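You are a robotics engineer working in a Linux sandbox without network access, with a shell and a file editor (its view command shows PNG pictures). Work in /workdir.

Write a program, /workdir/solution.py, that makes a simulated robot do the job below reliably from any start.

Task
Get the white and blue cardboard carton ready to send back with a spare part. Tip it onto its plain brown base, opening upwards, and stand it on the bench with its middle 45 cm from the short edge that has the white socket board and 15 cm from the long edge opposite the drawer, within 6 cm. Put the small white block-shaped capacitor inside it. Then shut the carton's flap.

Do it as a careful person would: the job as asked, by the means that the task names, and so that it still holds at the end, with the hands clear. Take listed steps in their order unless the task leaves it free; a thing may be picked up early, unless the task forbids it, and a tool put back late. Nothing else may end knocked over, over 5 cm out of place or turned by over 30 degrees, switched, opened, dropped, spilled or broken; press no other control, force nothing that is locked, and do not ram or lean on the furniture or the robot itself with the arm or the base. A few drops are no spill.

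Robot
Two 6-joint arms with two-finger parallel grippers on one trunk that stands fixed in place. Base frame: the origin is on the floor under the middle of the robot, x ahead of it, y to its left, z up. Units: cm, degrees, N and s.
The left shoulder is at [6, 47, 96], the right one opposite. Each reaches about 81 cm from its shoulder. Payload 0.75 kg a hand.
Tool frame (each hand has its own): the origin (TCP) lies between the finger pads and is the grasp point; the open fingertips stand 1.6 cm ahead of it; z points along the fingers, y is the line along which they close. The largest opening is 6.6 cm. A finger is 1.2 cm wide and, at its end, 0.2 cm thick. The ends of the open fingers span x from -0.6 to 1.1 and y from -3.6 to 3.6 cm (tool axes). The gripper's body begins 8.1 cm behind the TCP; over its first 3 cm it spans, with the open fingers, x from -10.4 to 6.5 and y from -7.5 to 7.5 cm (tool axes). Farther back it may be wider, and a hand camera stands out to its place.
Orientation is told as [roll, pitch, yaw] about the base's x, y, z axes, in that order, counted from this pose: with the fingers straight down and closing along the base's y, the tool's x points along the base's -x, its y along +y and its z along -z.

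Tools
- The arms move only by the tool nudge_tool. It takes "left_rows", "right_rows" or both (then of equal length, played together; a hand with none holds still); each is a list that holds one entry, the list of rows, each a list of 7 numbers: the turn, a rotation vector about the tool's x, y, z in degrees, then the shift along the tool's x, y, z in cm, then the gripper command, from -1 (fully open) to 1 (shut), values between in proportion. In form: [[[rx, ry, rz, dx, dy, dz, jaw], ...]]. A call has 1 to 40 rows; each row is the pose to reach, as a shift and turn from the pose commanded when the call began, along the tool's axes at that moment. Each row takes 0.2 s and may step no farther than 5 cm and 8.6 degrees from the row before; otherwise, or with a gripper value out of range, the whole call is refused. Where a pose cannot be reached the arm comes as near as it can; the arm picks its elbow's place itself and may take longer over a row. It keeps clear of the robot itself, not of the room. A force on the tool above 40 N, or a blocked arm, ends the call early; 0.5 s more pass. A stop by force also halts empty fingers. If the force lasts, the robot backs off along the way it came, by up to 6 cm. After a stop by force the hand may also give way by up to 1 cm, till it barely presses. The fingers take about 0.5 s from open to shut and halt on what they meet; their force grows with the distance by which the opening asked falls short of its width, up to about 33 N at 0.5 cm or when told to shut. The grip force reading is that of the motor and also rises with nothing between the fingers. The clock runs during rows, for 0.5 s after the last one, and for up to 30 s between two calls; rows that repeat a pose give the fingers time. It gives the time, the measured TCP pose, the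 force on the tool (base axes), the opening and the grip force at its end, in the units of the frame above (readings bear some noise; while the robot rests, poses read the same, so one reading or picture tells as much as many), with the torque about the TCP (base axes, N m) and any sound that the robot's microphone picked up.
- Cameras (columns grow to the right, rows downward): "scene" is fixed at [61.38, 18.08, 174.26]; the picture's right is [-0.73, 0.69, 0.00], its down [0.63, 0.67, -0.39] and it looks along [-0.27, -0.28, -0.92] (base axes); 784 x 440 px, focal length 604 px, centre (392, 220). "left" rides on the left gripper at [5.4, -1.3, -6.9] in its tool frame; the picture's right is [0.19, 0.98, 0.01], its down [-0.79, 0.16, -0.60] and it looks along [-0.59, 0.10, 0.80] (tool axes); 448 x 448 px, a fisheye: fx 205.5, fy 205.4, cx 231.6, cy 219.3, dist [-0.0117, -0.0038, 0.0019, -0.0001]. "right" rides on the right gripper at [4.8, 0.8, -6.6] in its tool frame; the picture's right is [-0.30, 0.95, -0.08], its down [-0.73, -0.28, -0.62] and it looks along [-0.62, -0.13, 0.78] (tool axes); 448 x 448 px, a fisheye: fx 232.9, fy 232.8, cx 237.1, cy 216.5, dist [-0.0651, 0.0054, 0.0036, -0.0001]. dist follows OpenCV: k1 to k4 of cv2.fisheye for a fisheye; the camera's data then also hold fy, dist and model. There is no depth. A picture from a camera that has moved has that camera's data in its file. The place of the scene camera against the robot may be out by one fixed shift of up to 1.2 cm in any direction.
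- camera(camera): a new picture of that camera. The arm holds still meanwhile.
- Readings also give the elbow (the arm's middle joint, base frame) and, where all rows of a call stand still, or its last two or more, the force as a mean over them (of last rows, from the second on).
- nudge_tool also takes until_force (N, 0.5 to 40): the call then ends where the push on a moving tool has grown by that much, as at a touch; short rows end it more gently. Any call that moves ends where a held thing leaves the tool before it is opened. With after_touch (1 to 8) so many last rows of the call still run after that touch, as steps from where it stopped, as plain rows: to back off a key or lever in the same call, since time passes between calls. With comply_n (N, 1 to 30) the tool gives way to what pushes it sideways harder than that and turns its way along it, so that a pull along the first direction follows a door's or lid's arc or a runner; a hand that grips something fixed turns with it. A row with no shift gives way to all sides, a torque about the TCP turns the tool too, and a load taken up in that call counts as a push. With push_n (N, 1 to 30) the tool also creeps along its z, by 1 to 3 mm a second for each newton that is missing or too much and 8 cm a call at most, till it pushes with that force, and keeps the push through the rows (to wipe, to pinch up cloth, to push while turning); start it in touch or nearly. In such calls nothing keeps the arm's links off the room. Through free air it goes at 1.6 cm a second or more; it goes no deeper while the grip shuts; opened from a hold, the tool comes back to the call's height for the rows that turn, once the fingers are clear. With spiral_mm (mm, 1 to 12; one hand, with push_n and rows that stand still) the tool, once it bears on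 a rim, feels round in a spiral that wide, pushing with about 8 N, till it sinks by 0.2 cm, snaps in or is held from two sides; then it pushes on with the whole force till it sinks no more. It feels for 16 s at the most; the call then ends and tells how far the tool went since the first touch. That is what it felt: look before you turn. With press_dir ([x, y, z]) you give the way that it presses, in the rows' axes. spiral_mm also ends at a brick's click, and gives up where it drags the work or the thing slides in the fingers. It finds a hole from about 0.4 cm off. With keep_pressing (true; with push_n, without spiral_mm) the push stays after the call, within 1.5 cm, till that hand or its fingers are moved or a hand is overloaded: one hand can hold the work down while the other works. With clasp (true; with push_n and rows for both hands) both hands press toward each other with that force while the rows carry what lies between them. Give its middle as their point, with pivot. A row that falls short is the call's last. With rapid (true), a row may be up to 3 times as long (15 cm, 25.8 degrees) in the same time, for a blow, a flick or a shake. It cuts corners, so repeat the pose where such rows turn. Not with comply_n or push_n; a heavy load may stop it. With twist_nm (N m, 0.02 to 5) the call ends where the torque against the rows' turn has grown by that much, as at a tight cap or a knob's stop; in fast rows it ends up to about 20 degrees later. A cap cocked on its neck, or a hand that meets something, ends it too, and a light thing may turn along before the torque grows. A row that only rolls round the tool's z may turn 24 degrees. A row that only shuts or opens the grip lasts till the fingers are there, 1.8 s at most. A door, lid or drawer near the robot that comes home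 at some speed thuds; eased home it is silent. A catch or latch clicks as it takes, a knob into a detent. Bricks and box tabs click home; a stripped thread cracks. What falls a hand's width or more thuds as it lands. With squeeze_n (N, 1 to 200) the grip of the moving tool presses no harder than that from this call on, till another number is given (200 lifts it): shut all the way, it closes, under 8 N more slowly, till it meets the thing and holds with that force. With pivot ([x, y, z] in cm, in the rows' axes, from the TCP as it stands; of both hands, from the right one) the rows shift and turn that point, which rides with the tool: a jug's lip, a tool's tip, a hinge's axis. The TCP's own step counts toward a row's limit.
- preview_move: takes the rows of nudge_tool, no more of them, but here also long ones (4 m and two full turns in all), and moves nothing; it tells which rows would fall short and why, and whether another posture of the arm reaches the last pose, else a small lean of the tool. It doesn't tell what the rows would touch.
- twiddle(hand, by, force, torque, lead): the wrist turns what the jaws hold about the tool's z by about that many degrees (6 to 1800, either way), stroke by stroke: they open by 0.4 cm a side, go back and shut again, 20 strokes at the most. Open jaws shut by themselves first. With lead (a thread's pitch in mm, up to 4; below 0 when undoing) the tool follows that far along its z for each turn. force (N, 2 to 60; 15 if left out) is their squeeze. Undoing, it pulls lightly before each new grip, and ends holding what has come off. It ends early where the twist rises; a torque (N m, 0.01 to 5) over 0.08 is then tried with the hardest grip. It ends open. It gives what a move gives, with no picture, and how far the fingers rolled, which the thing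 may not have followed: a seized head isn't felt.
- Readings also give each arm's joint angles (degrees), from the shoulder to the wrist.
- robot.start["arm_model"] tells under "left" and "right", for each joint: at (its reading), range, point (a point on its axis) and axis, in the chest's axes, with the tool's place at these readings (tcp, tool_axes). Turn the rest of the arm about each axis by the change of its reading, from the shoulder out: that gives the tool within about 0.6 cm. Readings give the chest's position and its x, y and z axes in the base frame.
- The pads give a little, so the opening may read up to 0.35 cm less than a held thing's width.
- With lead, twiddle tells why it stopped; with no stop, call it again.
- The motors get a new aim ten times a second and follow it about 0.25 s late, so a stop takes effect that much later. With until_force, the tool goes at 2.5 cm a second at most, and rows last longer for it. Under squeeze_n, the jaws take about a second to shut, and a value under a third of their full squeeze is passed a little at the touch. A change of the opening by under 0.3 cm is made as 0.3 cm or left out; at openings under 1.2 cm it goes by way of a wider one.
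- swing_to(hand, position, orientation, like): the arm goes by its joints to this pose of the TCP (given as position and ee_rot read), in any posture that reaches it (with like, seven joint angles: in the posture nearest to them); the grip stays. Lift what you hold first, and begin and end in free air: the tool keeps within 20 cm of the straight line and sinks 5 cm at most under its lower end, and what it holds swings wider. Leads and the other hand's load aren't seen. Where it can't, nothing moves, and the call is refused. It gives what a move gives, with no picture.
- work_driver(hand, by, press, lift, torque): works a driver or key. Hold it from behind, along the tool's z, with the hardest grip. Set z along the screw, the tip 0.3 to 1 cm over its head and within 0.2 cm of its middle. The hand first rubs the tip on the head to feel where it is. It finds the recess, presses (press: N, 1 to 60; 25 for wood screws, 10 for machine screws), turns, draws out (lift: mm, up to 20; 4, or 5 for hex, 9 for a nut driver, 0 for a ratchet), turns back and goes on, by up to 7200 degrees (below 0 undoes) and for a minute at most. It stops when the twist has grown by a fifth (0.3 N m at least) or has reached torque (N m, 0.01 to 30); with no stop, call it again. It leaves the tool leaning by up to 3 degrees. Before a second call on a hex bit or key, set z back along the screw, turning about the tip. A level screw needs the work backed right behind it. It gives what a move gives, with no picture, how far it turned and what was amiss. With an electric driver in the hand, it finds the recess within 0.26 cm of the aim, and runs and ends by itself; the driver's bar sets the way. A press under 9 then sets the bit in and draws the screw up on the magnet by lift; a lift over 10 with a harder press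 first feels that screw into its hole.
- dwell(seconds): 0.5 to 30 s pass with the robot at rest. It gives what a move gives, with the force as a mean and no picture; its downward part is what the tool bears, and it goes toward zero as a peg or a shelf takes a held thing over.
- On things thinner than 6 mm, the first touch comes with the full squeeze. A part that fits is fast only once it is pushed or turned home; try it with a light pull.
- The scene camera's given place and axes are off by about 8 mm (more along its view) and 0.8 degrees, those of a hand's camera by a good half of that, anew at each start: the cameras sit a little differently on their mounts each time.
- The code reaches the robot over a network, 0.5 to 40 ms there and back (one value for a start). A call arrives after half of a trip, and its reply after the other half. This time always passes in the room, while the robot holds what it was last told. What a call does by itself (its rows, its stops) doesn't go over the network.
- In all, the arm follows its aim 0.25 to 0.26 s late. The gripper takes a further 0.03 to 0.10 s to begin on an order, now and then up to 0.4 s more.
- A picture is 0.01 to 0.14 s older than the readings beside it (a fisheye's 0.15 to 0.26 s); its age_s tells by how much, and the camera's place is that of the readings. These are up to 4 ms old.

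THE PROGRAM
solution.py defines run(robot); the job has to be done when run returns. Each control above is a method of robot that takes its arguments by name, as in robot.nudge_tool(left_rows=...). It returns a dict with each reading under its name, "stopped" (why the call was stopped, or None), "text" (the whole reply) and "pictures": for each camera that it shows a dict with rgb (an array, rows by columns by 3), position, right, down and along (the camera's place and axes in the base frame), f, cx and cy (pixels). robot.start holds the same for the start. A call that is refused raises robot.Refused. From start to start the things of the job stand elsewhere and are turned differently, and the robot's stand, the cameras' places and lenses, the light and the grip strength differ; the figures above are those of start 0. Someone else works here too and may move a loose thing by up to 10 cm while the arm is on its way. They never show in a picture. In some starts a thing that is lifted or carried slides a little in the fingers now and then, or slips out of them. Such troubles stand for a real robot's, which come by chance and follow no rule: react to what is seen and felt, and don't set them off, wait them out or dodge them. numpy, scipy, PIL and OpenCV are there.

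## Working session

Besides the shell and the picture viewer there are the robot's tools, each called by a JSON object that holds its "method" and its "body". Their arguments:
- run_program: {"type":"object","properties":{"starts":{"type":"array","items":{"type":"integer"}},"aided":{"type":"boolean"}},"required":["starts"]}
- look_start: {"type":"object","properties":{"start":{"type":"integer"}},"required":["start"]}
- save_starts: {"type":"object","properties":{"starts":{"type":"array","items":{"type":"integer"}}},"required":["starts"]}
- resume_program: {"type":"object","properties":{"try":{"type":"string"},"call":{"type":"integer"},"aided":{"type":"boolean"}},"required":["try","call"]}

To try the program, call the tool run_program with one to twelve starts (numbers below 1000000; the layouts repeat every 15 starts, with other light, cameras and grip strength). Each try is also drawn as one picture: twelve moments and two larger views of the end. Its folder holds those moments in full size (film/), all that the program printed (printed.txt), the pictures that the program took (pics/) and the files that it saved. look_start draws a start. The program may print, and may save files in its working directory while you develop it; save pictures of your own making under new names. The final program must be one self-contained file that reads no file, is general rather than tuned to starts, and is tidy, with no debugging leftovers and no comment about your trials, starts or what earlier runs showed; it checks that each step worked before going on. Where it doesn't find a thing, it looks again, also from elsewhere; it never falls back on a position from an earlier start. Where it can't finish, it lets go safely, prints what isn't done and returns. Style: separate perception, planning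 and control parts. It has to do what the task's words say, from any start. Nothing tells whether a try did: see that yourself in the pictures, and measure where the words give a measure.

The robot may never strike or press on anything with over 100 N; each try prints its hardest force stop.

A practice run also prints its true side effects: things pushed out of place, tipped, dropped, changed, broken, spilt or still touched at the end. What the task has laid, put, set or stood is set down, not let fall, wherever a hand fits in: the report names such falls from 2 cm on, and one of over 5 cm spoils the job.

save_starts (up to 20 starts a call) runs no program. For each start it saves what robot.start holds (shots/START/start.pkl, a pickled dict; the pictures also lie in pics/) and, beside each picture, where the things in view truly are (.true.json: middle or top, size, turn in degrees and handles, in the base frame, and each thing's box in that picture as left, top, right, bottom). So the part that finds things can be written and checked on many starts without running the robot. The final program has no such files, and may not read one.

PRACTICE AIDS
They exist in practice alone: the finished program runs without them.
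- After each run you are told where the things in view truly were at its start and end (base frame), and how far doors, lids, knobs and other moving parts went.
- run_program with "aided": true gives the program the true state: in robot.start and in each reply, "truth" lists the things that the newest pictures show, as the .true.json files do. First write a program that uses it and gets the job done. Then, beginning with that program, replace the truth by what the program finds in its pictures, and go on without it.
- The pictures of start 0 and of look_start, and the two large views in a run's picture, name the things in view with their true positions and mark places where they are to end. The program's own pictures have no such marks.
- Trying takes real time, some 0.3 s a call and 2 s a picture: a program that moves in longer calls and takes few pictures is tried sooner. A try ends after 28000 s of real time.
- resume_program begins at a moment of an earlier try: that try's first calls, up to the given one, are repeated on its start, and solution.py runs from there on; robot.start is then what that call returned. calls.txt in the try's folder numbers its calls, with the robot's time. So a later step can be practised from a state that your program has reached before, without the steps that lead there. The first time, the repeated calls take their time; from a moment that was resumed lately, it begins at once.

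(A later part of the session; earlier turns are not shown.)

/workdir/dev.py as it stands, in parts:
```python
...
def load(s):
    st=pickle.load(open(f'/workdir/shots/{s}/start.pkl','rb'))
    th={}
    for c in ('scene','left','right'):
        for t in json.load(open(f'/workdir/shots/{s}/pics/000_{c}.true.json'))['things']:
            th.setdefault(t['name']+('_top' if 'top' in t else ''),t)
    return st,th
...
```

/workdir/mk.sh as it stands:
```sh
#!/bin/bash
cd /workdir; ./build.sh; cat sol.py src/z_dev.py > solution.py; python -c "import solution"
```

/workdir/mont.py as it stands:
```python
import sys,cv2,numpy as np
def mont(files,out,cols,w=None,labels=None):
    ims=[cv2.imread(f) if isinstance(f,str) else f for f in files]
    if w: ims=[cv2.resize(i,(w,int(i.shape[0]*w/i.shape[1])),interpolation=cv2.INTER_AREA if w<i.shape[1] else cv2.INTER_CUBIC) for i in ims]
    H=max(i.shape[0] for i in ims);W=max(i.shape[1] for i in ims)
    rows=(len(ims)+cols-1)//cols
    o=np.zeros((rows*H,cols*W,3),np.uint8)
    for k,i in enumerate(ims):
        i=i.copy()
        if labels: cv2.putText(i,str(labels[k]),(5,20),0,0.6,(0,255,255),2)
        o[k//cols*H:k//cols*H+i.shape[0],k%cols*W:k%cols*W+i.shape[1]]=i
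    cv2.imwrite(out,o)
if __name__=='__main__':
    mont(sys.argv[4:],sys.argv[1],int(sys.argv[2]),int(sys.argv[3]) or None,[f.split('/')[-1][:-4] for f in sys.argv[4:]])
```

View /workdir/runs/041_start2022/film.png

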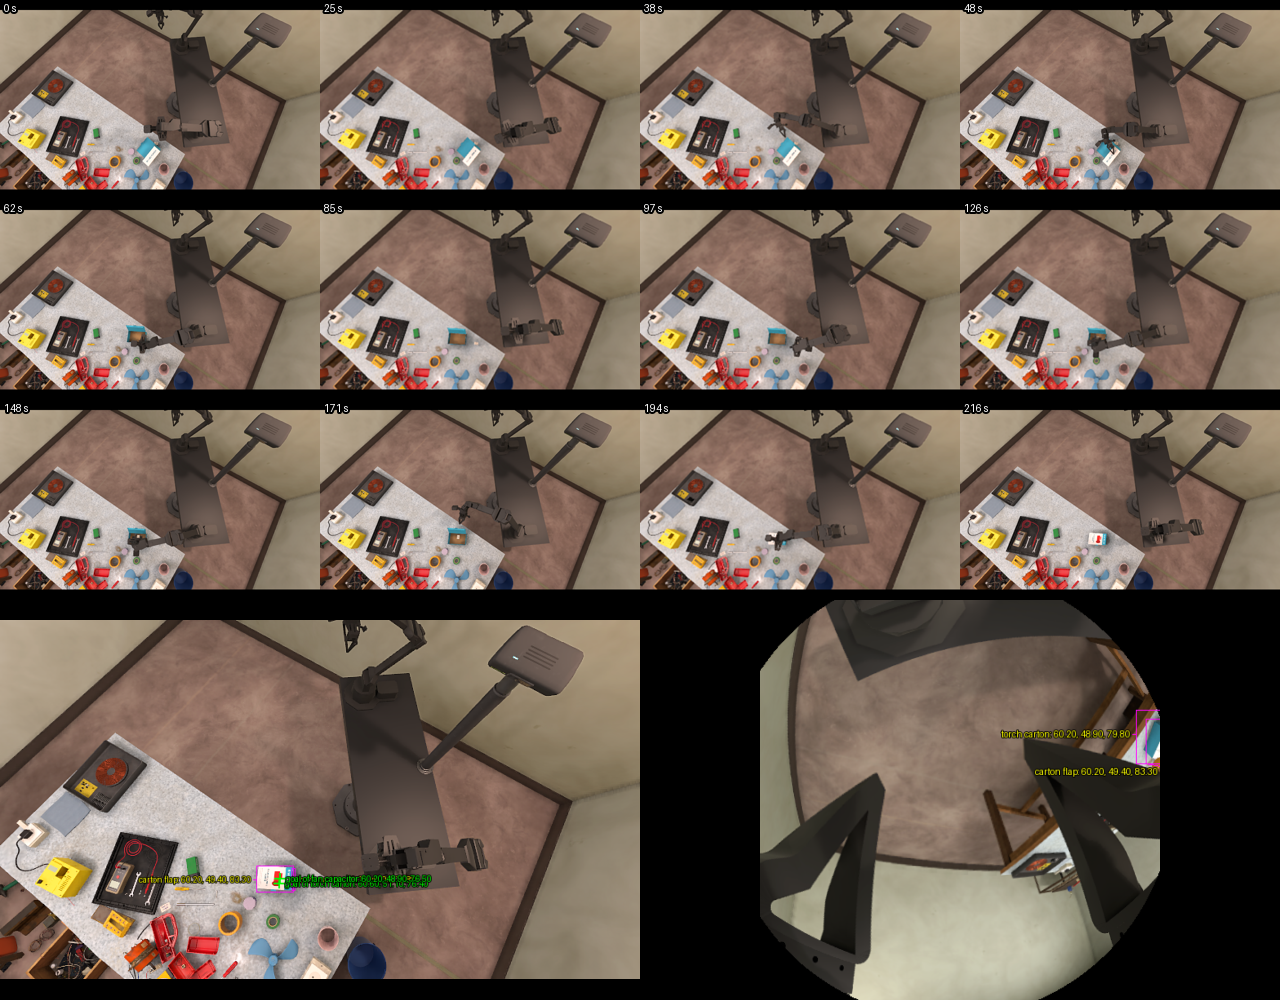

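```bash
cd /workdir && ls runs/041_start2022/pics/*.png | xargs -n1 basename | tr '\n' ' '; echo; cut -c1-70 runs/041_start2022/calls.txt | awk '{printf "%s %s %s %s | ", $1,$2,$3,$4}' | cut -c1-5000
```

```text
000_left.png 000_right.png 000_scene.png 003_scene.png 007_scene.png 008_left.png 012_scene.png 018_scene.png 019_left.png 022_scene.png 023_left.png 025_scene.png 026_left.png 028_scene.png 029_left.png 035_scene.png 036_left.png 039_scene.png 040_left.png 042_scene.png 043_left.png 059_scene.png 065_left.png 067_left.png 087_scene.png 088_left.png 092_scene.png 093_left.png 105_scene.png 106_left.png 109_scene.png 114_scene.png 115_left.png 119_scene.png 120_left.png 122_scene.png 123_left.png 144_scene.png 145_left.png 148_scene.png 
1 2.5 s nudge_tool | 2 4.5 s nudge_tool | 3 4.6 s camera | 4 11.9 s nudge_tool | 5 14.1 s nudge_tool | 6 14.1 s camera | 7 14.3 s camera | 8 24.8 s nudge_tool | 9 26.1 s nudge_tool | 10 26.2 s camera | 11 32.3 s nudge_tool | 12 37.6 s nudge_tool | 13 38.8 s nudge_tool | 14 38.8 s camera | 15 39.0 s camera | 16 40.5 s nudge_tool | 17 42.5 s nudge_tool | 18 42.5 s camera | 19 42.7 s camera | 20 45.0 s nudge_tool | 21 45.0 s camera | 22 45.2 s camera | 23 47.9 s nudge_tool | 24 47.9 s camera | 25 48.1 s camera | 26 49.7 s nudge_tool | 27 51.4 s nudge_tool | 28 52.7 s nudge_tool | 29 54.6 s nudge_tool | 30 54.7 s camera | 31 54.9 s camera | 32 62.1 s nudge_tool | 33 62.1 s camera | 34 62.3 s camera | 35 64.2 s nudge_tool | 36 64.2 s camera | 37 64.4 s camera | 38 65.8 s nudge_tool | 39 66.9 s nudge_tool | 40 68.1 s nudge_tool | 41 69.2 s nudge_tool | 42 70.3 s nudge_tool | 43 71.5 s nudge_tool | 44 72.6 s nudge_tool | 45 73.8 s nudge_tool | 46 75.9 s nudge_tool | 47 78.3 s nudge_tool | 48 79.9 s nudge_tool | 49 84.6 s nudge_tool | 50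 84.6 s camera | 51 91.7 s nudge_tool | 52 95.3 s nudge_tool | 53 97.0 s nudge_tool | 54 97.1 s camera | 55 100.7 s nudge_tool | 56 100.7 s camera | 57 103.0 s nudge_tool | 58 104.3 s nudge_tool | 59 105.5 s nudge_tool | 60 106.6 s nudge_tool | 61 107.7 s nudge_tool | 62 108.7 s nudge_tool | 63 109.6 s nudge_tool | 64 110.5 s nudge_tool | 65 111.5 s nudge_tool | 66 112.4 s nudge_tool | 67 113.4 s nudge_tool | 68 116.5 s nudge_tool | 69 118.8 s nudge_tool | 70 126.0 s nudge_tool | 71 127.3 s nudge_tool | 72 127.4 s camera | 73 127.6 s camera | 74 129.2 s nudge_tool | 75 130.4 s nudge_tool | 76 132.5 s nudge_tool | 77 132.6 s camera | 78 132.8 s camera | 79 134.8 s nudge_tool | 80 136.0 s nudge_tool | 81 137.1 s nudge_tool | 82 138.3 s nudge_tool | 83 139.5 s nudge_tool | 84 140.6 s nudge_tool | 85 141.8 s nudge_tool | 86 142.9 s nudge_tool | 87 144.7 s nudge_tool | 88 147.8 s nudge_tool | 89 147.8 s camera | 90 148.0 s camera | 91 149.6 s nudge_tool | 92 154.8 s nudge_tool | 93 154.9 s camera | 94 160.7 s nudge_tool | 95 165.4 s nudge_tool | 96 166.5 s nudge_tool | 97 166.6 s camera | 98 166.8 s camera | 99 168.2 s nudge_tool | 100 169.4 s nudge_tool | 101 171.3 s nudge_tool | 102 171.3 s camera | 103 171.6 s camera | 104 173.8 s nudge_tool | 105 173.8 s camera | 106 174.1 s camera | 107 175.5 s nudge_tool | 108 176.7 s nudge_tool | 109 182.2 s nudge_tool | 110 183.6 s nudge_tool | 111 184.7 s nudge_tool | 112 185.8 s nudge_tool | 113 187.0 s nudge_tool | 114 188.1 s nudge_tool | 115 189.2 s nudge_tool | 116 190.4 s nudge_tool | 117 191.5 s nudge_tool | 118 192.9 s nudge_tool | 119 194.3 s nudge_tool | 120 198.3 s nudge_tool | 121 202.1 s nudge_tool | 122 203.6 s nudge_tool | 123 206.0 s nudge_tool | 124 206.0 s camera | 125 206.2 s camera | 126 211.4 s nudge_tool | 127 215.7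 s nudge_tool | 128 215.7 s camera | 
```

```bash
cd /workdir && cat > zoom.py <<'E'
import sys,glob,json,cv2,numpy as np
from mont import mont
run,x,y,z,size=sys.argv[1].split(',');p=np.array([x,y,z],float);r,s=run.split('_');size=int(size)
ims=[];lab=[]
for k in sys.argv[2:]:
    f=glob.glob(f'runs/{r}_start{s}/pics/{int(k):03d}_*.png')[-1]
    im=cv2.imread(f)
    if 'scene' in f:
        j=json.load(open(f[:-3]+'json'));d=p-j['position'];u=j['cx']+j['f']*(d@j['right'])/(d@j['along']);v=j['cy']+j['f']*(d@j['down'])/(d@j['along'])
        im=cv2.getRectSubPix(im,(size,size),(u,v))
    ims.append(im);lab.append(k)
mont(ims,'v/a.png',min(4,len(ims)),380,lab)
E
python zoom.py 041_2022,58,57,78,130 12 28 35 39 42 59 87 109 114 119 144 148
```

```text
(no output)
```

View /workdir/v/a.png

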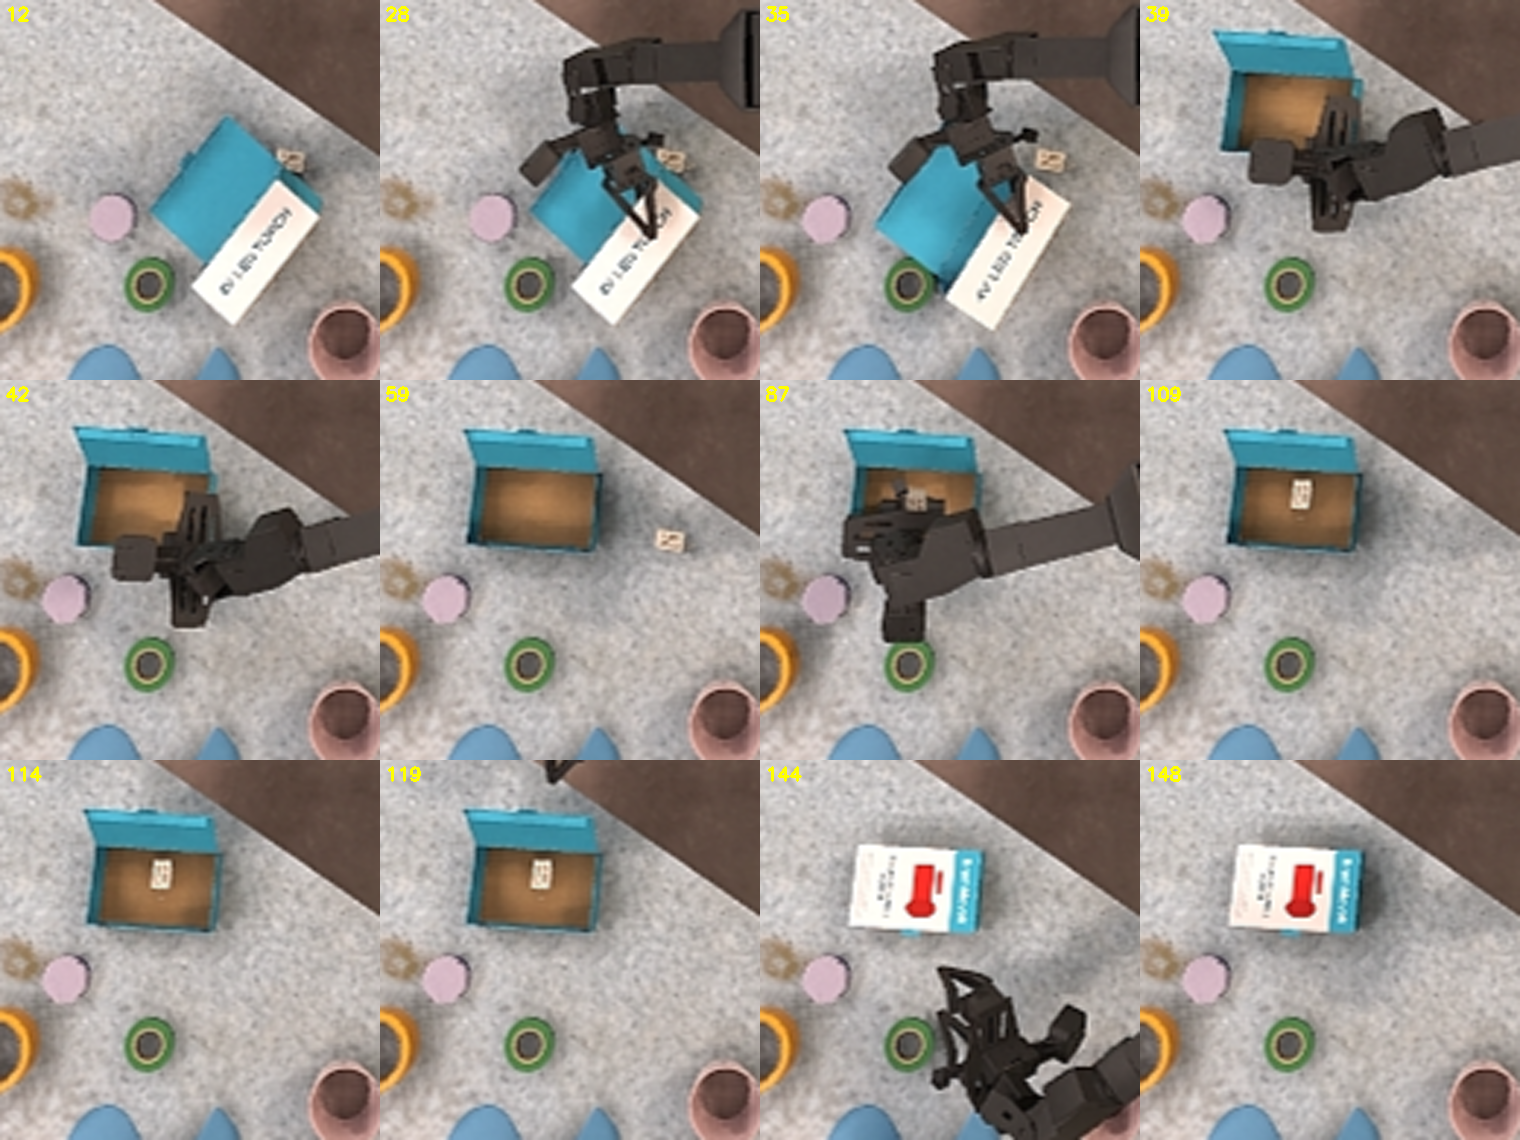

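```bash
cd /workdir && cat src/z_extra.txt; cat src/z_dev.py; cat tr.sh; ./mk.sh
```

```text
def _cap(tag):
    def f(r, *a):
        c = _TH.get('fan capacitor'); e = ''
        if c and _true() is not None:
            e = f"err {origin(r.pose) - c['centre'] - _JOB.scene.carton.centre + _true().centre} yaw {(np.degrees(np.arctan2(r.pose[1, 0], r.pose[0, 0])) - c['yaw'] + 180) % 360 - 180:.0f} tilt {c['tilt']}"
        print('  ' + tag, len(_LOG) - 1, '%.2f' % r.score, r.legible, origin(r.pose), r.pose[2, :3], e)
    return f
_wrap(globals(), 'find_capacitor', _cap('cap')); _wrap(globals(), 'gauge_capacitor', _cap('gauge'))
_wrap(globals(), 'shows_filling', lambda r, *a: print('  pale %.1f' % r))
_wrap(globals(), 'find_bench', lambda r, v, n: print('  bench', len(v), None if r is None else (origin(r), round(socket_board_share(v, r), 2))))
Job.MOST_STEPS = 12


# ---- development wrapper ----
import pickle as _pickle, sys as _sys, time as _time, os as _os, traceback as _tb
_sys.path.insert(0, '/workdir')
import dev as _dev
np.set_printoptions(precision=1, suppress=True, linewidth=220)
_LOG = []; _TH = {}; _Q = []
_say = print
def print(*a):
    with open('trace.txt', 'a') as f: _say(*a, file=f)
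    if str(a[0])[0] != ' ' and str(a[0]) not in ('SURVEY', 'PLAN'): _say(*a)
def _true():
    if 'torch carton' in _TH and 'carton flap' in _TH:
        c, R, f = _dev.true_carton(_TH); return Carton(_dev.T(c, R), f)
class _Spy:
    def __init__(s, r):
        s.r = r; s.Refused = r.Refused; s.start = dict(r.start); s.n = 0
        if 'arm_model' not in s.start or 'left' not in s.start.get('pictures', {}):
            s.start.update(r.dwell(seconds=.5)); s.start['arm_model'] = _dev.load(0)[0]['arm_model']
            s.start['pictures'] = {c: r.camera(camera=c)['pictures'][c] for c in ('left', 'right', 'scene')}
        _TH.update(_dev.things(s.start.get('truth', [])))
    def dwell(s, **k):
        s.n += 1; return s.r.dwell(**k)
    def camera(s, **k):
        s.n += 1; r = s.r.camera(**k); _TH.update(_dev.things(r.get('truth', []))); s.pic = r['pictures'][k['camera']]; return r
    def nudge_tool(s, **k):
        s.n += 1; l = s.r.nudge_tool(**k); d = 'left' if 'left_rows' in k else 'right'
        arm = _JOB.arms[d]; R = np.array(k[d + '_rows'][0]); _Q.append((s.n, d, arm.model.solve(arm.command @ shift(R[:, 3:6]) @ turn(R[:, :3]))[0], arm.model.posture(l), l['stopped']))
        who = [f.name for f in _tb.extract_stack() if not f.name.startswith('_') and f.name not in ('nudge_tool', 'w')][-2:]
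        print(' ', s.n, '.'.join(who), d[0], len(k[d + '_rows'][0]), 't', l['time_s'], np.array(l[d + '_position']), 'F', np.round(l[d + '_force']), 'w', l[d + '_width'], 'g', l[d + '_grip_force'], (l['stopped'] or '').replace('the force on the tool changed by as much as was asked', 'TOUCH').split('; the comm')[0],
              *[x for x in l['text'].split('\n') if not x.startswith(('left_', 'right_', 'chest', 'time_s', 'truth', 'stopped in', 'right joints', 'left joints'))])
        return l
def _wrap(owner, name, after):
    f = owner[name] if isinstance(owner, dict) else getattr(owner, name)
    def w(*a, **k):
        r = f(*a, **k); after(r, *a); return r
    owner.__setitem__(name, w) if isinstance(owner, dict) else setattr(owner, name, w)
def _cart(k):
    if k is None: return 'NONE'
    t = _true(); o = f'{k.centre} tilt {k.tilt:.1f} flap {k.flap:.1f}'
    if t is not None:
        a, b = difference(t.pose, k.pose); o += f' | true low {t.corners[:8, 2].min():.1f} tilt {t.tilt:.1f} flap {t.flap} err {a}{b}'
    return o
def _logview(v, eyes, arm=None, *a):
    arm = arm if isinstance(arm, Arm) else None; _AG.clear()
    _LOG.append(dict(pic=eyes.robot.pic, pose=v.pose.copy(), blind=v.blind > .1, th=dict(_TH), n=eyes.robot.n, who=[f.name for f in _tb.extract_stack()][-8:],
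                     side=arm and arm.side, read=arm and arm.read_pose, tool=arm and arm.pose, opening=arm and arm.opening,
                     scene=_JOB.scene and (_JOB.scene.bench, _JOB.scene.carton.pose, _JOB.scene.carton.flap, _JOB.scene.capacitor)))
_wrap(Eyes, 'scene_view', _logview); _wrap(Eyes, 'hand_view', _logview)
_AG = []
_wrap(globals(), 'agreement', lambda r, *a: _AG.append(r))
def _refit(r, e, arm, exp, *a):
    r = r[0]
    _LOG[-1]['expected'] = (exp.pose, exp.flap); _LOG[-1]['fit'] = r and (r.pose, r.flap, arm.pose)
    print('  refit', len(_LOG) - 1, np.round(np.array(_AG[-3:]).ravel() * 100), _cart(r), 'mis', *arm.model.misreading)
_wrap(Eyes, '_refit', _refit)
_wrap(Job, 'survey', lambda r, j: (sc := j.scene) and print('SURVEY', len(_LOG) - 1, _cart(sc.carton), 'bench %.1f miss %.1f' % (sc.height, sc.miss), 'cup', sc.clutter.cup, 'filled', sc.filled))
_wrap(globals(), 'affordable', lambda r, p, deed: print('PLAN', deed, p.model.side, '%.1f' % p.cost, 'z', p.path[-1][:3, 2]))
_wrap(globals(), 'plan_drop', lambda r, *a: print('  drop %.1f' % r.cost))
exec(open('/workdir/src/z_extra.txt').read())
_init = Job.__init__
def _jinit(s, r):
    global _JOB; _JOB = s; _init(s, r)
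Job.__init__ = _jinit
_run = run
def run(robot):
    t = _time.time()
    try: _run(_Spy(robot))
    finally:
        _pickle.dump(_LOG, open('log.pkl', 'wb')); _pickle.dump(_Q, open('q.pkl', 'wb')); print('real', round(_time.time() - t))
#!/bin/bash
# usage: tr.sh 018_16 from to [all]
f=runs/${1/_/_start}/trace.txt
if [ -z "$4" ]; then grep -vE '^ +[0-9]+ ' $f; else cat $f; fi | sed -E 's/ +/ /g; s/\[ /\[/g; s/ \]/\]/g' | cut -c1-200 | sed -n "${2:-1},${3:-200}p"
```

{"method": "run_program", "body": {"starts": [2022], "aided": true}}

```text
start 2022: the program ran to its end; ended at 254 s after 142 calls; force stops 0; side effects: none; picture: runs/042_start2022/film.png
truly, at the start (base frame, cm): torch carton middle [47.7, 63.7, 82.4], turned 61.0 degrees; bench back strip top [77.0, 34.8, 76.4], turned 141.0 degrees; fan capacitor middle [42.6, 54.9, 77.3], turned -15.0 degrees; torch carton top [45.4, 66.0, 82.3], turned 61.0 degrees; carton flap middle [53.8, 56.9, 77.5], turned to 92.7 degrees (shut 0.0, open 150.0)
truly, at the end (base frame, cm): torch carton middle [60.7, 48.8, 79.8], turned 81.0 degrees; bench back strip top [77.0, 34.8, 76.4], turned 141.0 degrees; torch carton top [60.7, 48.8, 76.5], turned 81.0 degrees; carton flap middle [60.8, 49.3, 83.3], turned to -0.0 degrees (shut 0.0, open 150.0)
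truly, parts that move: carton flap turns from 0 (shut) to 150 (open) degrees: 92.7 at the start, -0 to 107.3 on the way, -0 at the end; iron mains switch turns from -12 (shut) to 12 (open) degrees: -12 at the start, -12 to -12 on the way, -12 at the end
Setback: the carton is not where it was seen.
The carton stands packed and shut at its place.
real 249
```

```bash
cd /workdir && cat src/g_job.py
```

```text
# ======================================================================================
# Keeping track of the scene
# ======================================================================================

def nearness_residuals(pose, expected, degrees, centimetres):
    rotation_vector, offset = difference(expected, pose)
    return np.r_[rotation_vector / degrees, offset / centimetres]


def flap_residual(carton, expected):
    return (carton.flap - expected.flap) / 8.0


class Eyes:
    """Takes pictures and brings the scene and the arms' misreadings up to date."""

    def __init__(self, robot, arms):
        self.robot = robot
        self.arms = arms

    def _picture(self, camera):
        return self.robot.camera(camera=camera)["pictures"][camera]

    def scene_view(self, focus=None):
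        view = View(self._picture("scene"), focus)
        for arm in self.arms:
            view.hide_behind(*arm.balls(), 1.5)
        return view

    def hand_view(self, arm, focus=None):
        view = View(self._picture(arm.side), focus, arm.pose @ arm.model.camera_mount)
        view.hide_behind(*arm.balls(), 0.6)
        return view

    @staticmethod
    def track_carton(scene, view):
        """The carton as the scene view shows it, or None."""
        def prior(carton, _):
            return np.r_[nearness_residuals(carton.pose, before.pose, 3.0, 1.5),
                         flap_residual(carton, before), resting_residuals(carton, scene.height)]

        def rating(carton):
            return agreement(view, carton)[0] - 0.001 * norm(carton.lean) - 0.015 * carton.stands_askew

        before = replace(scene.carton, flap=likeliest_flap([view], scene.carton))
        carton, _ = fit_carton(before, [view], prior, (6, 5, 4, 3, 2, 2))
        if max(carton.flap, before.flap) < 9.0:         # so small a gap shows only from close by
            carton = replace(carton, flap=before.flap)
        found = find_carton(view, scene.height) if rating(carton) < 0.99 else None
        if (scene.bears(found) and rating(found) > rating(carton) + 0.01
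                and edge_support(view, found) > 0.7 * edge_support(view, carton)):
            unchanged = replace(found, flap=scene.carton.flap)
            carton = unchanged if rating(unchanged) > rating(found) - 0.005 else found
        return carton if rating(carton) > 0.8 else None

    def refind_carton(self, scene, arm):
        """Finds a carton that has moved, if the cameras see it from where they are."""
        carton = (self.track_carton(scene, self.scene_view(scene.focus))
                  or find_carton(self.hand_view(arm, scene.focus), scene.height))
        if scene.bears(carton):
            scene.carton = carton

    def _refit(self, arm, expected, prior, focus, held=False):
        """Fits the carton, and if the hand's camera sees it well also the hand's pose, to new pictures.
        Gives the carton, or None if it is not about where expected, and the views."""
        def residuals(carton, tool):
            tool = arm.pose if tool is None else tool
            return np.r_[prior(carton, tool), flap_residual(carton, expected),
                         nearness_residuals(tool, arm.pose, 3.0, 1.2)]

        views = far, near = self.scene_view(focus), self.hand_view(arm, focus)
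        near.hide(lambda rays: expected.trace(near.eye, rays)[1] < 3.0)        # too near for the lens
        correction = turn_onto_carton(near, expected, 48)
        if held and agreement(far, expected)[0] < 0.9:      # the misreading has changed as the hand turned
            drift = inverse(turn_onto_carton(far, expected, 16))
            expected, correction = replace(expected, pose=drift @ expected.pose), drift @ correction
        near.pose = correction @ near.pose
        windows = (8, 8, 6, 5, 4, 3, 2, 2)
        carton, tool = fit_carton(expected, views, residuals, windows, correction @ arm.pose)
        flap = likeliest_flap(views, carton)
        if flap != carton.flap:
            expected = replace(expected, flap=flap)
            carton, tool = fit_carton(replace(carton, flap=flap), views, residuals, windows, tool)
        (far_match, far_share), (near_match, near_share) = agreement(far, carton), agreement(near, carton)
        rotation_vector, offset = difference(arm.read_pose, tool)
        plausible = norm(rotation_vector) < 16 and norm(offset) < 7
        unmistakable = near_match > 0.9 and near_share > 0.3 and norm(origin(tool) - origin(arm.pose)) < 2.0
        if plausible and near_match > 0.8 and (far_match > 0.8 or far_share < 0.25 or unmistakable):
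            arm.model.misreading = rotation_vector, offset
            return carton, views
        near.pose = arm.pose @ arm.model.camera_mount
        carton, _ = fit_carton(expected, [far], residuals, windows)
        far_match, far_share = agreement(far, carton)
        return (carton if far_match > 0.88 and far_share > 0.25 else None), views

    def check_carton(self, scene, arm):
        """Makes sure that the carton still rests where it was seen. Gives the views."""
        def prior(carton, _):
            return np.r_[nearness_residuals(carton.pose, before.pose, 2.0, 0.3),
                         resting_residuals(carton, scene.height)]

        before = scene.carton
        carton, views = self._refit(arm, before, prior, scene.focus)
        scene.carton = carton or before
        if carton is None or norm(carton.centre - before.centre) > 1.5:
            raise Setback("the carton is not where it was seen")
        return views

    def check_hold(self, scene, arm, hold):
        """Makes sure that the carton hangs in the hand. Gives the tool's pose in the carton's frame."""
        def prior(carton, tool):
            rise = tool[2, 3] - arm.pose[2, 3]      # which the scene camera, from above, hardly shows
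            return np.r_[nearness_residuals(carton.pose @ hold, tool, 5.0, 0.6), rise / 0.08]

        carton, _ = self._refit(arm, Carton(arm.pose @ inverse(hold), scene.carton.flap), prior, scene.focus, True)
        if carton is None:
            raise Setback("the carton is not in the hand")
        scene.carton = carton
        hold = inverse(carton.pose) @ arm.pose
        if apply(hold, FINGERTIP[None])[0, 2] > CARTON_HALF[2]:
            raise Setback("the carton has slid out of the fingers")
        return hold

    @staticmethod
    def seek_capacitor(scene, view):
        """Looks for the capacitor on the bench and, if it is not there, in the carton.
        While its last place is hidden, it is taken to lie there still."""
        sighting = find_capacitor(view, scene.bench, scene.carton, scene.bench, (-4, -4), (72, 44), scene.ruled_out)
        if sighting.score > CERTAIN_SCORE:
            scene.capacitor = sighting.pose
        elif scene.capacitor is None or not hidden(view, scene.carton, capacitor_corners(scene.capacitor[None])).any():
            scene.capacitor = sighting.pose if sighting.score > LIKELY_SCORE and not view.is_close else None
        if scene.capacitor is None and view.is_close and scene.carton.tilt < 10:
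            scene.filled = shows_filling(view, scene.carton)

    def check_filling(self, scene, arm):
        """Whether the hand's camera sees the capacitor in the carton."""
        return shows_filling(self.check_carton(scene, arm)[1], scene.carton)

    def check_capacitor(self, scene, arm):
        """Whether a close look finds the capacitor in its place. Its size there tells how high the hand truly is."""
        below = np.r_[origin(scene.capacitor)[:2], scene.height]
        view = self.hand_view(arm, below)
        sighting = find_capacitor(view, scene.bench, scene.carton, shift(below), (-8, -8), (8, 8),
                                  refine=gauge_capacitor)
        if sighting.score < CERTAIN_SCORE or norm((origin(sighting.pose) - below)[:2]) > 4.0:
            return False
        error = capacitor_corners(sighting.pose)[:, 2].min() - scene.height
        scene.capacitor = raised(sighting.pose, -error)
        arm.model.misreading = difference(arm.read_pose, raised(arm.pose, -error))
        return True


# ======================================================================================
# The job
# ======================================================================================

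def affordable(plan, deed):
    if plan.cost > AFFORDABLE:
        raise Setback(f"no safe way was found to {deed}")
    return plan


class Job:
    """Looks, does the first step that is still to be done, clears the hands and looks again."""

    MOST_STEPS = 20
    SHUT_FLAP = 5.0

    def __init__(self, robot):
        self.arms = {side: Arm(robot, side) for side in ("left", "right")}
        self.models = [arm.model for arm in self.arms.values()]
        self.eyes = Eyes(robot, list(self.arms.values()))
        self.scene = unexplored_scene(USUAL_BENCH_HEIGHT, Carton(shift(-100 * Z), 0.0))
        self.knows_bench = False
        self.has_made_room = False          # the carton was stood with the capacitor's present place in mind
        self.put_back = None                # how to set down what a hand holds, if its step breaks off

    def do(self):
        """Gives a list of what could not be done."""
        for steps_left in range(self.MOST_STEPS, -3, -1):
            try:
                self.clear_hands()
                if not self.knows_bench and steps_left > 0:
                    self.get_bearings()
                    continue
                if self.knows_bench:
                    self.survey()
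                if steps_left <= 0 or not self.undone():
                    break
                self.next_step()()
            except Setback as setback:
                print(f"Setback: {setback}.")
        return self.undone()

    def is_placed(self):
        scene = self.scene
        return self.knows_bench and scene.carton.tilt < 5.0 and scene.miss < (5.0 if scene.filled else 4.6)

    def needs_room(self):
        """Whether the capacitor has come to lie so near the carton that the carton had better be stood anew."""
        scene = self.scene
        return not self.has_made_room and all(hindrance(scene, model, scene.carton.pose[None])[0] > 1.5
                                              for model in reaching(self.models, scene.focus))

    def undone(self):
        filled = self.knows_bench and self.scene.filled
        shut = self.knows_bench and self.scene.carton.flap < self.SHUT_FLAP
        return [lack for lack, done in (("the carton does not stand at its place", self.is_placed()),
                                        ("the capacitor is not in the carton", filled),
                                        ("the flap is not shut", shut)) if not done]

    def next_step(self):
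        scene = self.scene
        upright, narrow = scene.carton.tilt < 5.0, scene.carton.flap < WIDE_FLAP - 8.0
        if self.is_placed() and onward_cost(scene, self.models) < AFFORDABLE and not self.needs_room():
            return self.shut_flap if scene.filled else self.widen_flap if narrow else self.fill_carton
        if upright and scene.carton.flap < 50.0:
            return self.slide_carton
        if upright and scene.carton.flap < 85.0 and plan_sweep(scene, self.models, WIDE_FLAP).cost < 2.5:
            return self.widen_flap
        return self.stand_carton

    # ---- Moving about ----

    def clear_hands(self):
        if self.put_back:
            self.put_back()
            self.put_back = None
        self.park(self.arms.values())

    def park(self, arms):
        for arm in arms:
            if np.abs(arm.posture - arm.model.PARKED).max() > 12.0:
                self.go(arm, arm.model.PARKED)

    def go(self, arm, posture, loaded=False):
        clear = plan_escape(self.scene, arm.model, arm.pose, arm.opening)
        if clear is not None:
            arm.glide([clear], arm.SLOW)
        route = plan_route(self.scene, arm.model, arm.posture, posture, arm.opening, loaded)
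        arm.swing(route, arm.STEADY if loaded else arm.FAST)

    def travel(self, arm, pose, loaded=False):
        self.park(other for other in self.arms.values() if other is not arm)
        model = arm.model
        posture = model.solve(model.within_reach(model.as_read(pose)))[0]
        self.go(arm, np.clip(posture, model.LOW, model.HIGH - 1), loaded)

    def hover_over(self, point, distance, slant=10.0, arm=None):
        """Brings a hand's camera to look at the point; that of a given arm looks from a new side. Gives the arm."""
        models = [arm.model] if arm else reaching(self.models, point)
        shunned = [origin(arm.pose @ arm.model.camera_mount)] if arm else []
        plan = affordable(plan_look(self.scene, models, point, distance, slant, shunned), "take a look")
        arm = self.arms[plan.model.side]
        self.travel(arm, plan.path[0])
        arm.grip(FULL_OPENING)
        return arm

    def approach_carton(self, planner, deed, opening):
        """Plans a path and brings the tool to its first pose. Gives the arm and the plan."""
        scene = self.scene
        for _ in range(2):
            plan, planned_flap = affordable(planner(), deed), scene.carton.flap
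            arm = self.arms[plan.model.side]
            arm.grip(opening)
            self.travel(arm, scene.carton.pose @ plan.path[0])
            self.close_in(arm, plan.path[:1])
            if abs(scene.carton.flap - planned_flap) < 4.0:
                break
        return arm, plan

    def close_in(self, arm, path):
        """Follows a path in the carton's frame and looks at the carton after each short stretch.
        If it has moved, the hand may be inside it, and so goes back by the very way it came."""
        scene, trail = self.scene, []
        try:
            for end in path:
                start = inverse(scene.carton.pose) @ arm.pose
                for part in (0.5, 1.0) if norm(origin(end) - origin(start)) > 7.5 else (1.0,):
                    trail.insert(0, arm.read_pose)
                    arm.settle(scene.carton.pose @ blend(start, end, part), tries=1)
                    self.eyes.check_carton(scene, arm)
                arm.settle(scene.carton.pose @ end)
        except Setback:
            arm.glide(arm.model.as_seen(np.array(trail)), arm.SLOW)
            self.eyes.refind_carton(scene, arm)
            raise

    # ---- Looking ----

    def search_carton(self, spots, height_doubt):
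        """Looks for the carton through a hand's camera, from high above one spot after the other."""
        for spot in spots:
            view = self.eyes.hand_view(self.hover_over(spot, 40.0), spot)
            carton = find_carton(view, self.scene.height, height_doubt)
            if self.scene.bears(carton):
                return carton
        raise Setback("the carton was not found")

    def survey(self):
        """Finds everything anew while the arms are out of the way."""
        scene = self.scene
        view = self.eyes.scene_view(scene.focus)
        scene.carton = (self.eyes.track_carton(scene, view)
                        or self.search_carton([scene.focus, *scene.lookouts], 0.15))
        scene.clutter.update(view, scene.carton)
        if not scene.filled:
            self.eyes.seek_capacitor(scene, view)

    def get_bearings(self):
        """Finds the carton and the bench's edges; a hand looks round for what the scene camera misses."""
        ahead = np.array([[45.0, y, USUAL_BENCH_HEIGHT] for y in (0.0, -40.0, 40.0, 75.0, -75.0)])
        carton = find_carton(self.eyes.scene_view(), USUAL_BENCH_HEIGHT, 0.7) or self.search_carton(ahead, 0.7)
        self.scene = scene = unexplored_scene(carton.corners[:, 2].min(), carton)
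        arm = self.hover_over(scene.focus, 36.0)
        views = list(self.eyes.check_carton(scene, arm))
        for model in self.models:       # most of the offset is the scene camera's, so it holds for both arms
            model.misreading = model.misreading[0], arm.model.misreading[1]
        bench = find_bench(views, scene.focus)
        for heading in range(0, 360, 90):
            if bench is not None and socket_board_share(views, bench) > 0.04:
                break
            aside = turn(Z, heading) @ (np.eye(4) if bench is None else bench @ turn(Z, 135.0))
            views.append(self.eyes.hand_view(self.hover_over(scene.focus + 14.0 * aside[:3, 0], 36.0), scene.focus))
            bench = find_bench(views, scene.focus)
        if bench is None:
            raise Setback("the bench's edges were not found")
        scene.bench, scene.clutter, self.knows_bench = bench, Clutter(bench), True
        scene.clutter.update(views[1], scene.carton)
        self.eyes.seek_capacitor(scene, views[1])

    # ---- The steps ----

    def stand_carton(self):
        scene = self.scene
        arm, plan = self.approach_carton(lambda: plan_carry(scene, self.models), "carry the carton", WALL_OPENING)
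        hold = plan.hold
        self.close_in(arm, plan.path[1::2])
        self.put_back = lambda: self.give_up_carton(arm, hold)
        arm.pinch_card()
        pinched = Carton(arm.pose @ inverse(hold), scene.carton.flap)
        arm.glide(carry_path(scene, pinched, plan.target)[:1] @ hold, arm.SLOW)
        hold = self.eyes.check_hold(scene, arm, hold)
        arm.glide(carry_path(scene, scene.carton, plan.target) @ hold)
        hold = self.eyes.check_hold(scene, arm, hold)
        arm.glide([raised(plan.target, 1.8) @ hold], arm.SLOW)
        hold = self.eyes.check_hold(scene, arm, hold)
        arm.touch(plan.target @ hold, 1.0)
        arm.grip(WALL_OPENING)
        self.has_made_room = True
        self.leave_carton(arm, hold)

    def leave_carton(self, arm, hold):
        """Draws the fingers off the wall that they have let go."""
        scene, held = self.scene, arm.pose @ inverse(hold)
        self.put_back = None
        scene.carton = scene.lowered(replace(scene.carton, pose=held))
        arm.glide(held @ entry_path(hold)[1:2], arm.SLOW)

    def give_up_carton(self, arm, hold):
        """Sets the carton down where it is, if the hand still has it, and backs well away from it.
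        Fingers that have lost it stay shut, so that they cannot hook it."""
        scene, holding = self.scene, not arm.lost_load
        with suppress(Setback):
            hold, holding = self.eyes.check_hold(scene, arm, hold), True
        if holding:
            arm.touch(scene.lowered(replace(scene.carton, pose=arm.pose @ inverse(hold))).pose @ hold, 1.0)
            arm.grip(WALL_OPENING)
        self.leave_carton(arm, hold)
        arm.glide([backed(arm.pose, HOVER)])
        self.eyes.refind_carton(scene, arm)

    def slide_carton(self):
        scene = self.scene
        arm, plan = self.approach_carton(lambda: plan_push(scene, self.models), "slide the carton to its place", 0.0)
        self.close_in(arm, plan.path[1:2])
        path = scene.carton.pose @ plan.path[2:]
        arm.glide(path, arm.SLOW)
        scene.carton = replace(scene.carton, pose=path[1] @ inverse(path[0]) @ scene.carton.pose)

    def widen_flap(self):
        scene = self.scene
        arm, plan = self.approach_carton(lambda: plan_sweep(scene, self.models, WIDE_FLAP), "open the flap wider", 0.0)
        self.close_in(arm, plan.path[1:2])
        path = scene.carton.pose @ plan.path
        arm.glide(path[2:-1], arm.SLOW)
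        scene.carton = replace(scene.carton, flap=WIDE_FLAP)
        arm.settle(path[-2])
        arm.glide(path[-1:])

    def fill_carton(self):
        scene, self.has_made_room = self.scene, False
        if scene.capacitor is None:
            self.search_capacitor()
        if not scene.filled:
            self.lay_in(*self.take_capacitor())

    def search_capacitor(self):
        """Looks over the bench, and into the carton, with a hand's camera."""
        scene = self.scene
        for spot in (scene.focus, *scene.lookouts):
            _, view = self.eyes.check_carton(scene, self.hover_over(spot, 28.0))
            self.eyes.seek_capacitor(scene, view)
            if scene.filled or scene.capacitor is not None:
                return
        scene.ruled_out = ()
        raise Setback("the capacitor was not found")

    def take_capacitor(self):
        """Gives the arm that holds the capacitor and the capacitor's pose in its hand."""
        scene = self.scene
        pick = min((plan_pick(scene, model) for model in reaching(self.models, scene.focus)),
                   key=lambda option: option.cost + plan_drop(scene, option.model).cost)
        if pick.cost > AFFORDABLE:
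            scene.rule_out_capacitor()
        arm = self.arms[affordable(pick, "take the capacitor").model.side]
        self.travel(arm, scene.capacitor @ pick.path[0])
        arm.grip(pick.opening)
        if scene.carton.distance(capacitor_corners(scene.capacitor)).min() < 6.0:
            self.eyes.check_carton(scene, arm)
        self.confirm_capacitor(arm)
        pick = affordable(plan_pick(scene, arm.model, arm.pose), "take the capacitor")
        arm.grip(pick.opening)
        arm.glide(scene.capacitor @ pick.path[:2])
        self.confirm_capacitor(arm)
        pick = affordable(plan_pick(scene, arm.model, arm.pose), "take the capacitor")
        _, above, down = scene.capacitor @ pick.path
        arm.grip(pick.opening)
        arm.glide([above], arm.SLOW)
        arm.settle(above)
        arm.touch(down, 0.8)
        arm.ease_off()
        self.put_back = lambda: self.give_up_capacitor(arm, down)
        arm.grip(0.0, arm.GENTLE_SQUEEZE)
        load, scene.capacitor = inverse(down) @ scene.capacitor, None
        arm.glide([plan_lift(scene, arm.model, arm.pose)], arm.SLOW)
        self.expect_load(arm)
        return arm, load

    def confirm_capacitor(self, arm):
        """Makes sure that the capacitor lies under the hand. Glare can hide it, so a look from aside may follow."""
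        scene, here = self.scene, arm.pose
        if self.eyes.check_capacitor(scene, arm):
            return
        if not self.eyes.check_capacitor(scene, self.hover_over(origin(scene.capacitor), 20.0, 20.0, arm)):
            scene.rule_out_capacitor()
            raise Setback("the capacitor is not where it was seen")
        self.travel(arm, backed(here, 5.0))

    @staticmethod
    def expect_load(arm):
        if not arm.is_loaded:
            raise Setback("the capacitor is not in the hand")

    def give_up_capacitor(self, arm, down):
        """Lays the capacitor back where it was taken, if the hand still has it."""
        if arm.is_loaded:
            self.travel(arm, raised(down, 4.0), loaded=True)
            arm.touch(down, 1.0)
        arm.grip(arm.opening + 2.0)

    def lay_in(self, arm, load):
        scene = self.scene
        path = affordable(plan_drop(scene, arm.model, load, arm.opening), "reach into the carton").path
        self.travel(arm, scene.carton.pose @ path[0], loaded=True)
        self.close_in(arm, path[:2])
        self.expect_load(arm)
        arm.touch(scene.carton.pose @ path[2], 0.5)
        self.put_back = None
        arm.grip(arm.opening + RELEASE)
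        arm.glide(scene.carton.pose @ path[1::-1], arm.SLOW)
        scene.filled = (self.eyes.check_filling(scene, arm)
                        or self.eyes.check_filling(scene, self.hover_over(scene.focus, 28.0, 5.0)))

    def shut_flap(self):
        scene = self.scene
        arm, plan = self.approach_carton(lambda: plan_sweep(scene, self.models, 0.0), "shut the flap", 0.0)
        self.close_in(arm, plan.path[1:2])
        path = scene.carton.pose @ plan.path
        arm.glide(path[2:-2], arm.SLOW)
        scene.carton = replace(scene.carton, flap=0.0)
        arm.touch(path[-2], 2.0, force=6.0)
        arm.glide(path[-1:])
        self.eyes.check_carton(scene, self.hover_over(scene.carton.centre, 25.0, 45.0, arm))


def run(robot):
    undone = Job(robot).do()
    print("Not done: " + "; ".join(undone) + "." if undone else "The carton stands packed and shut at its place.")
```

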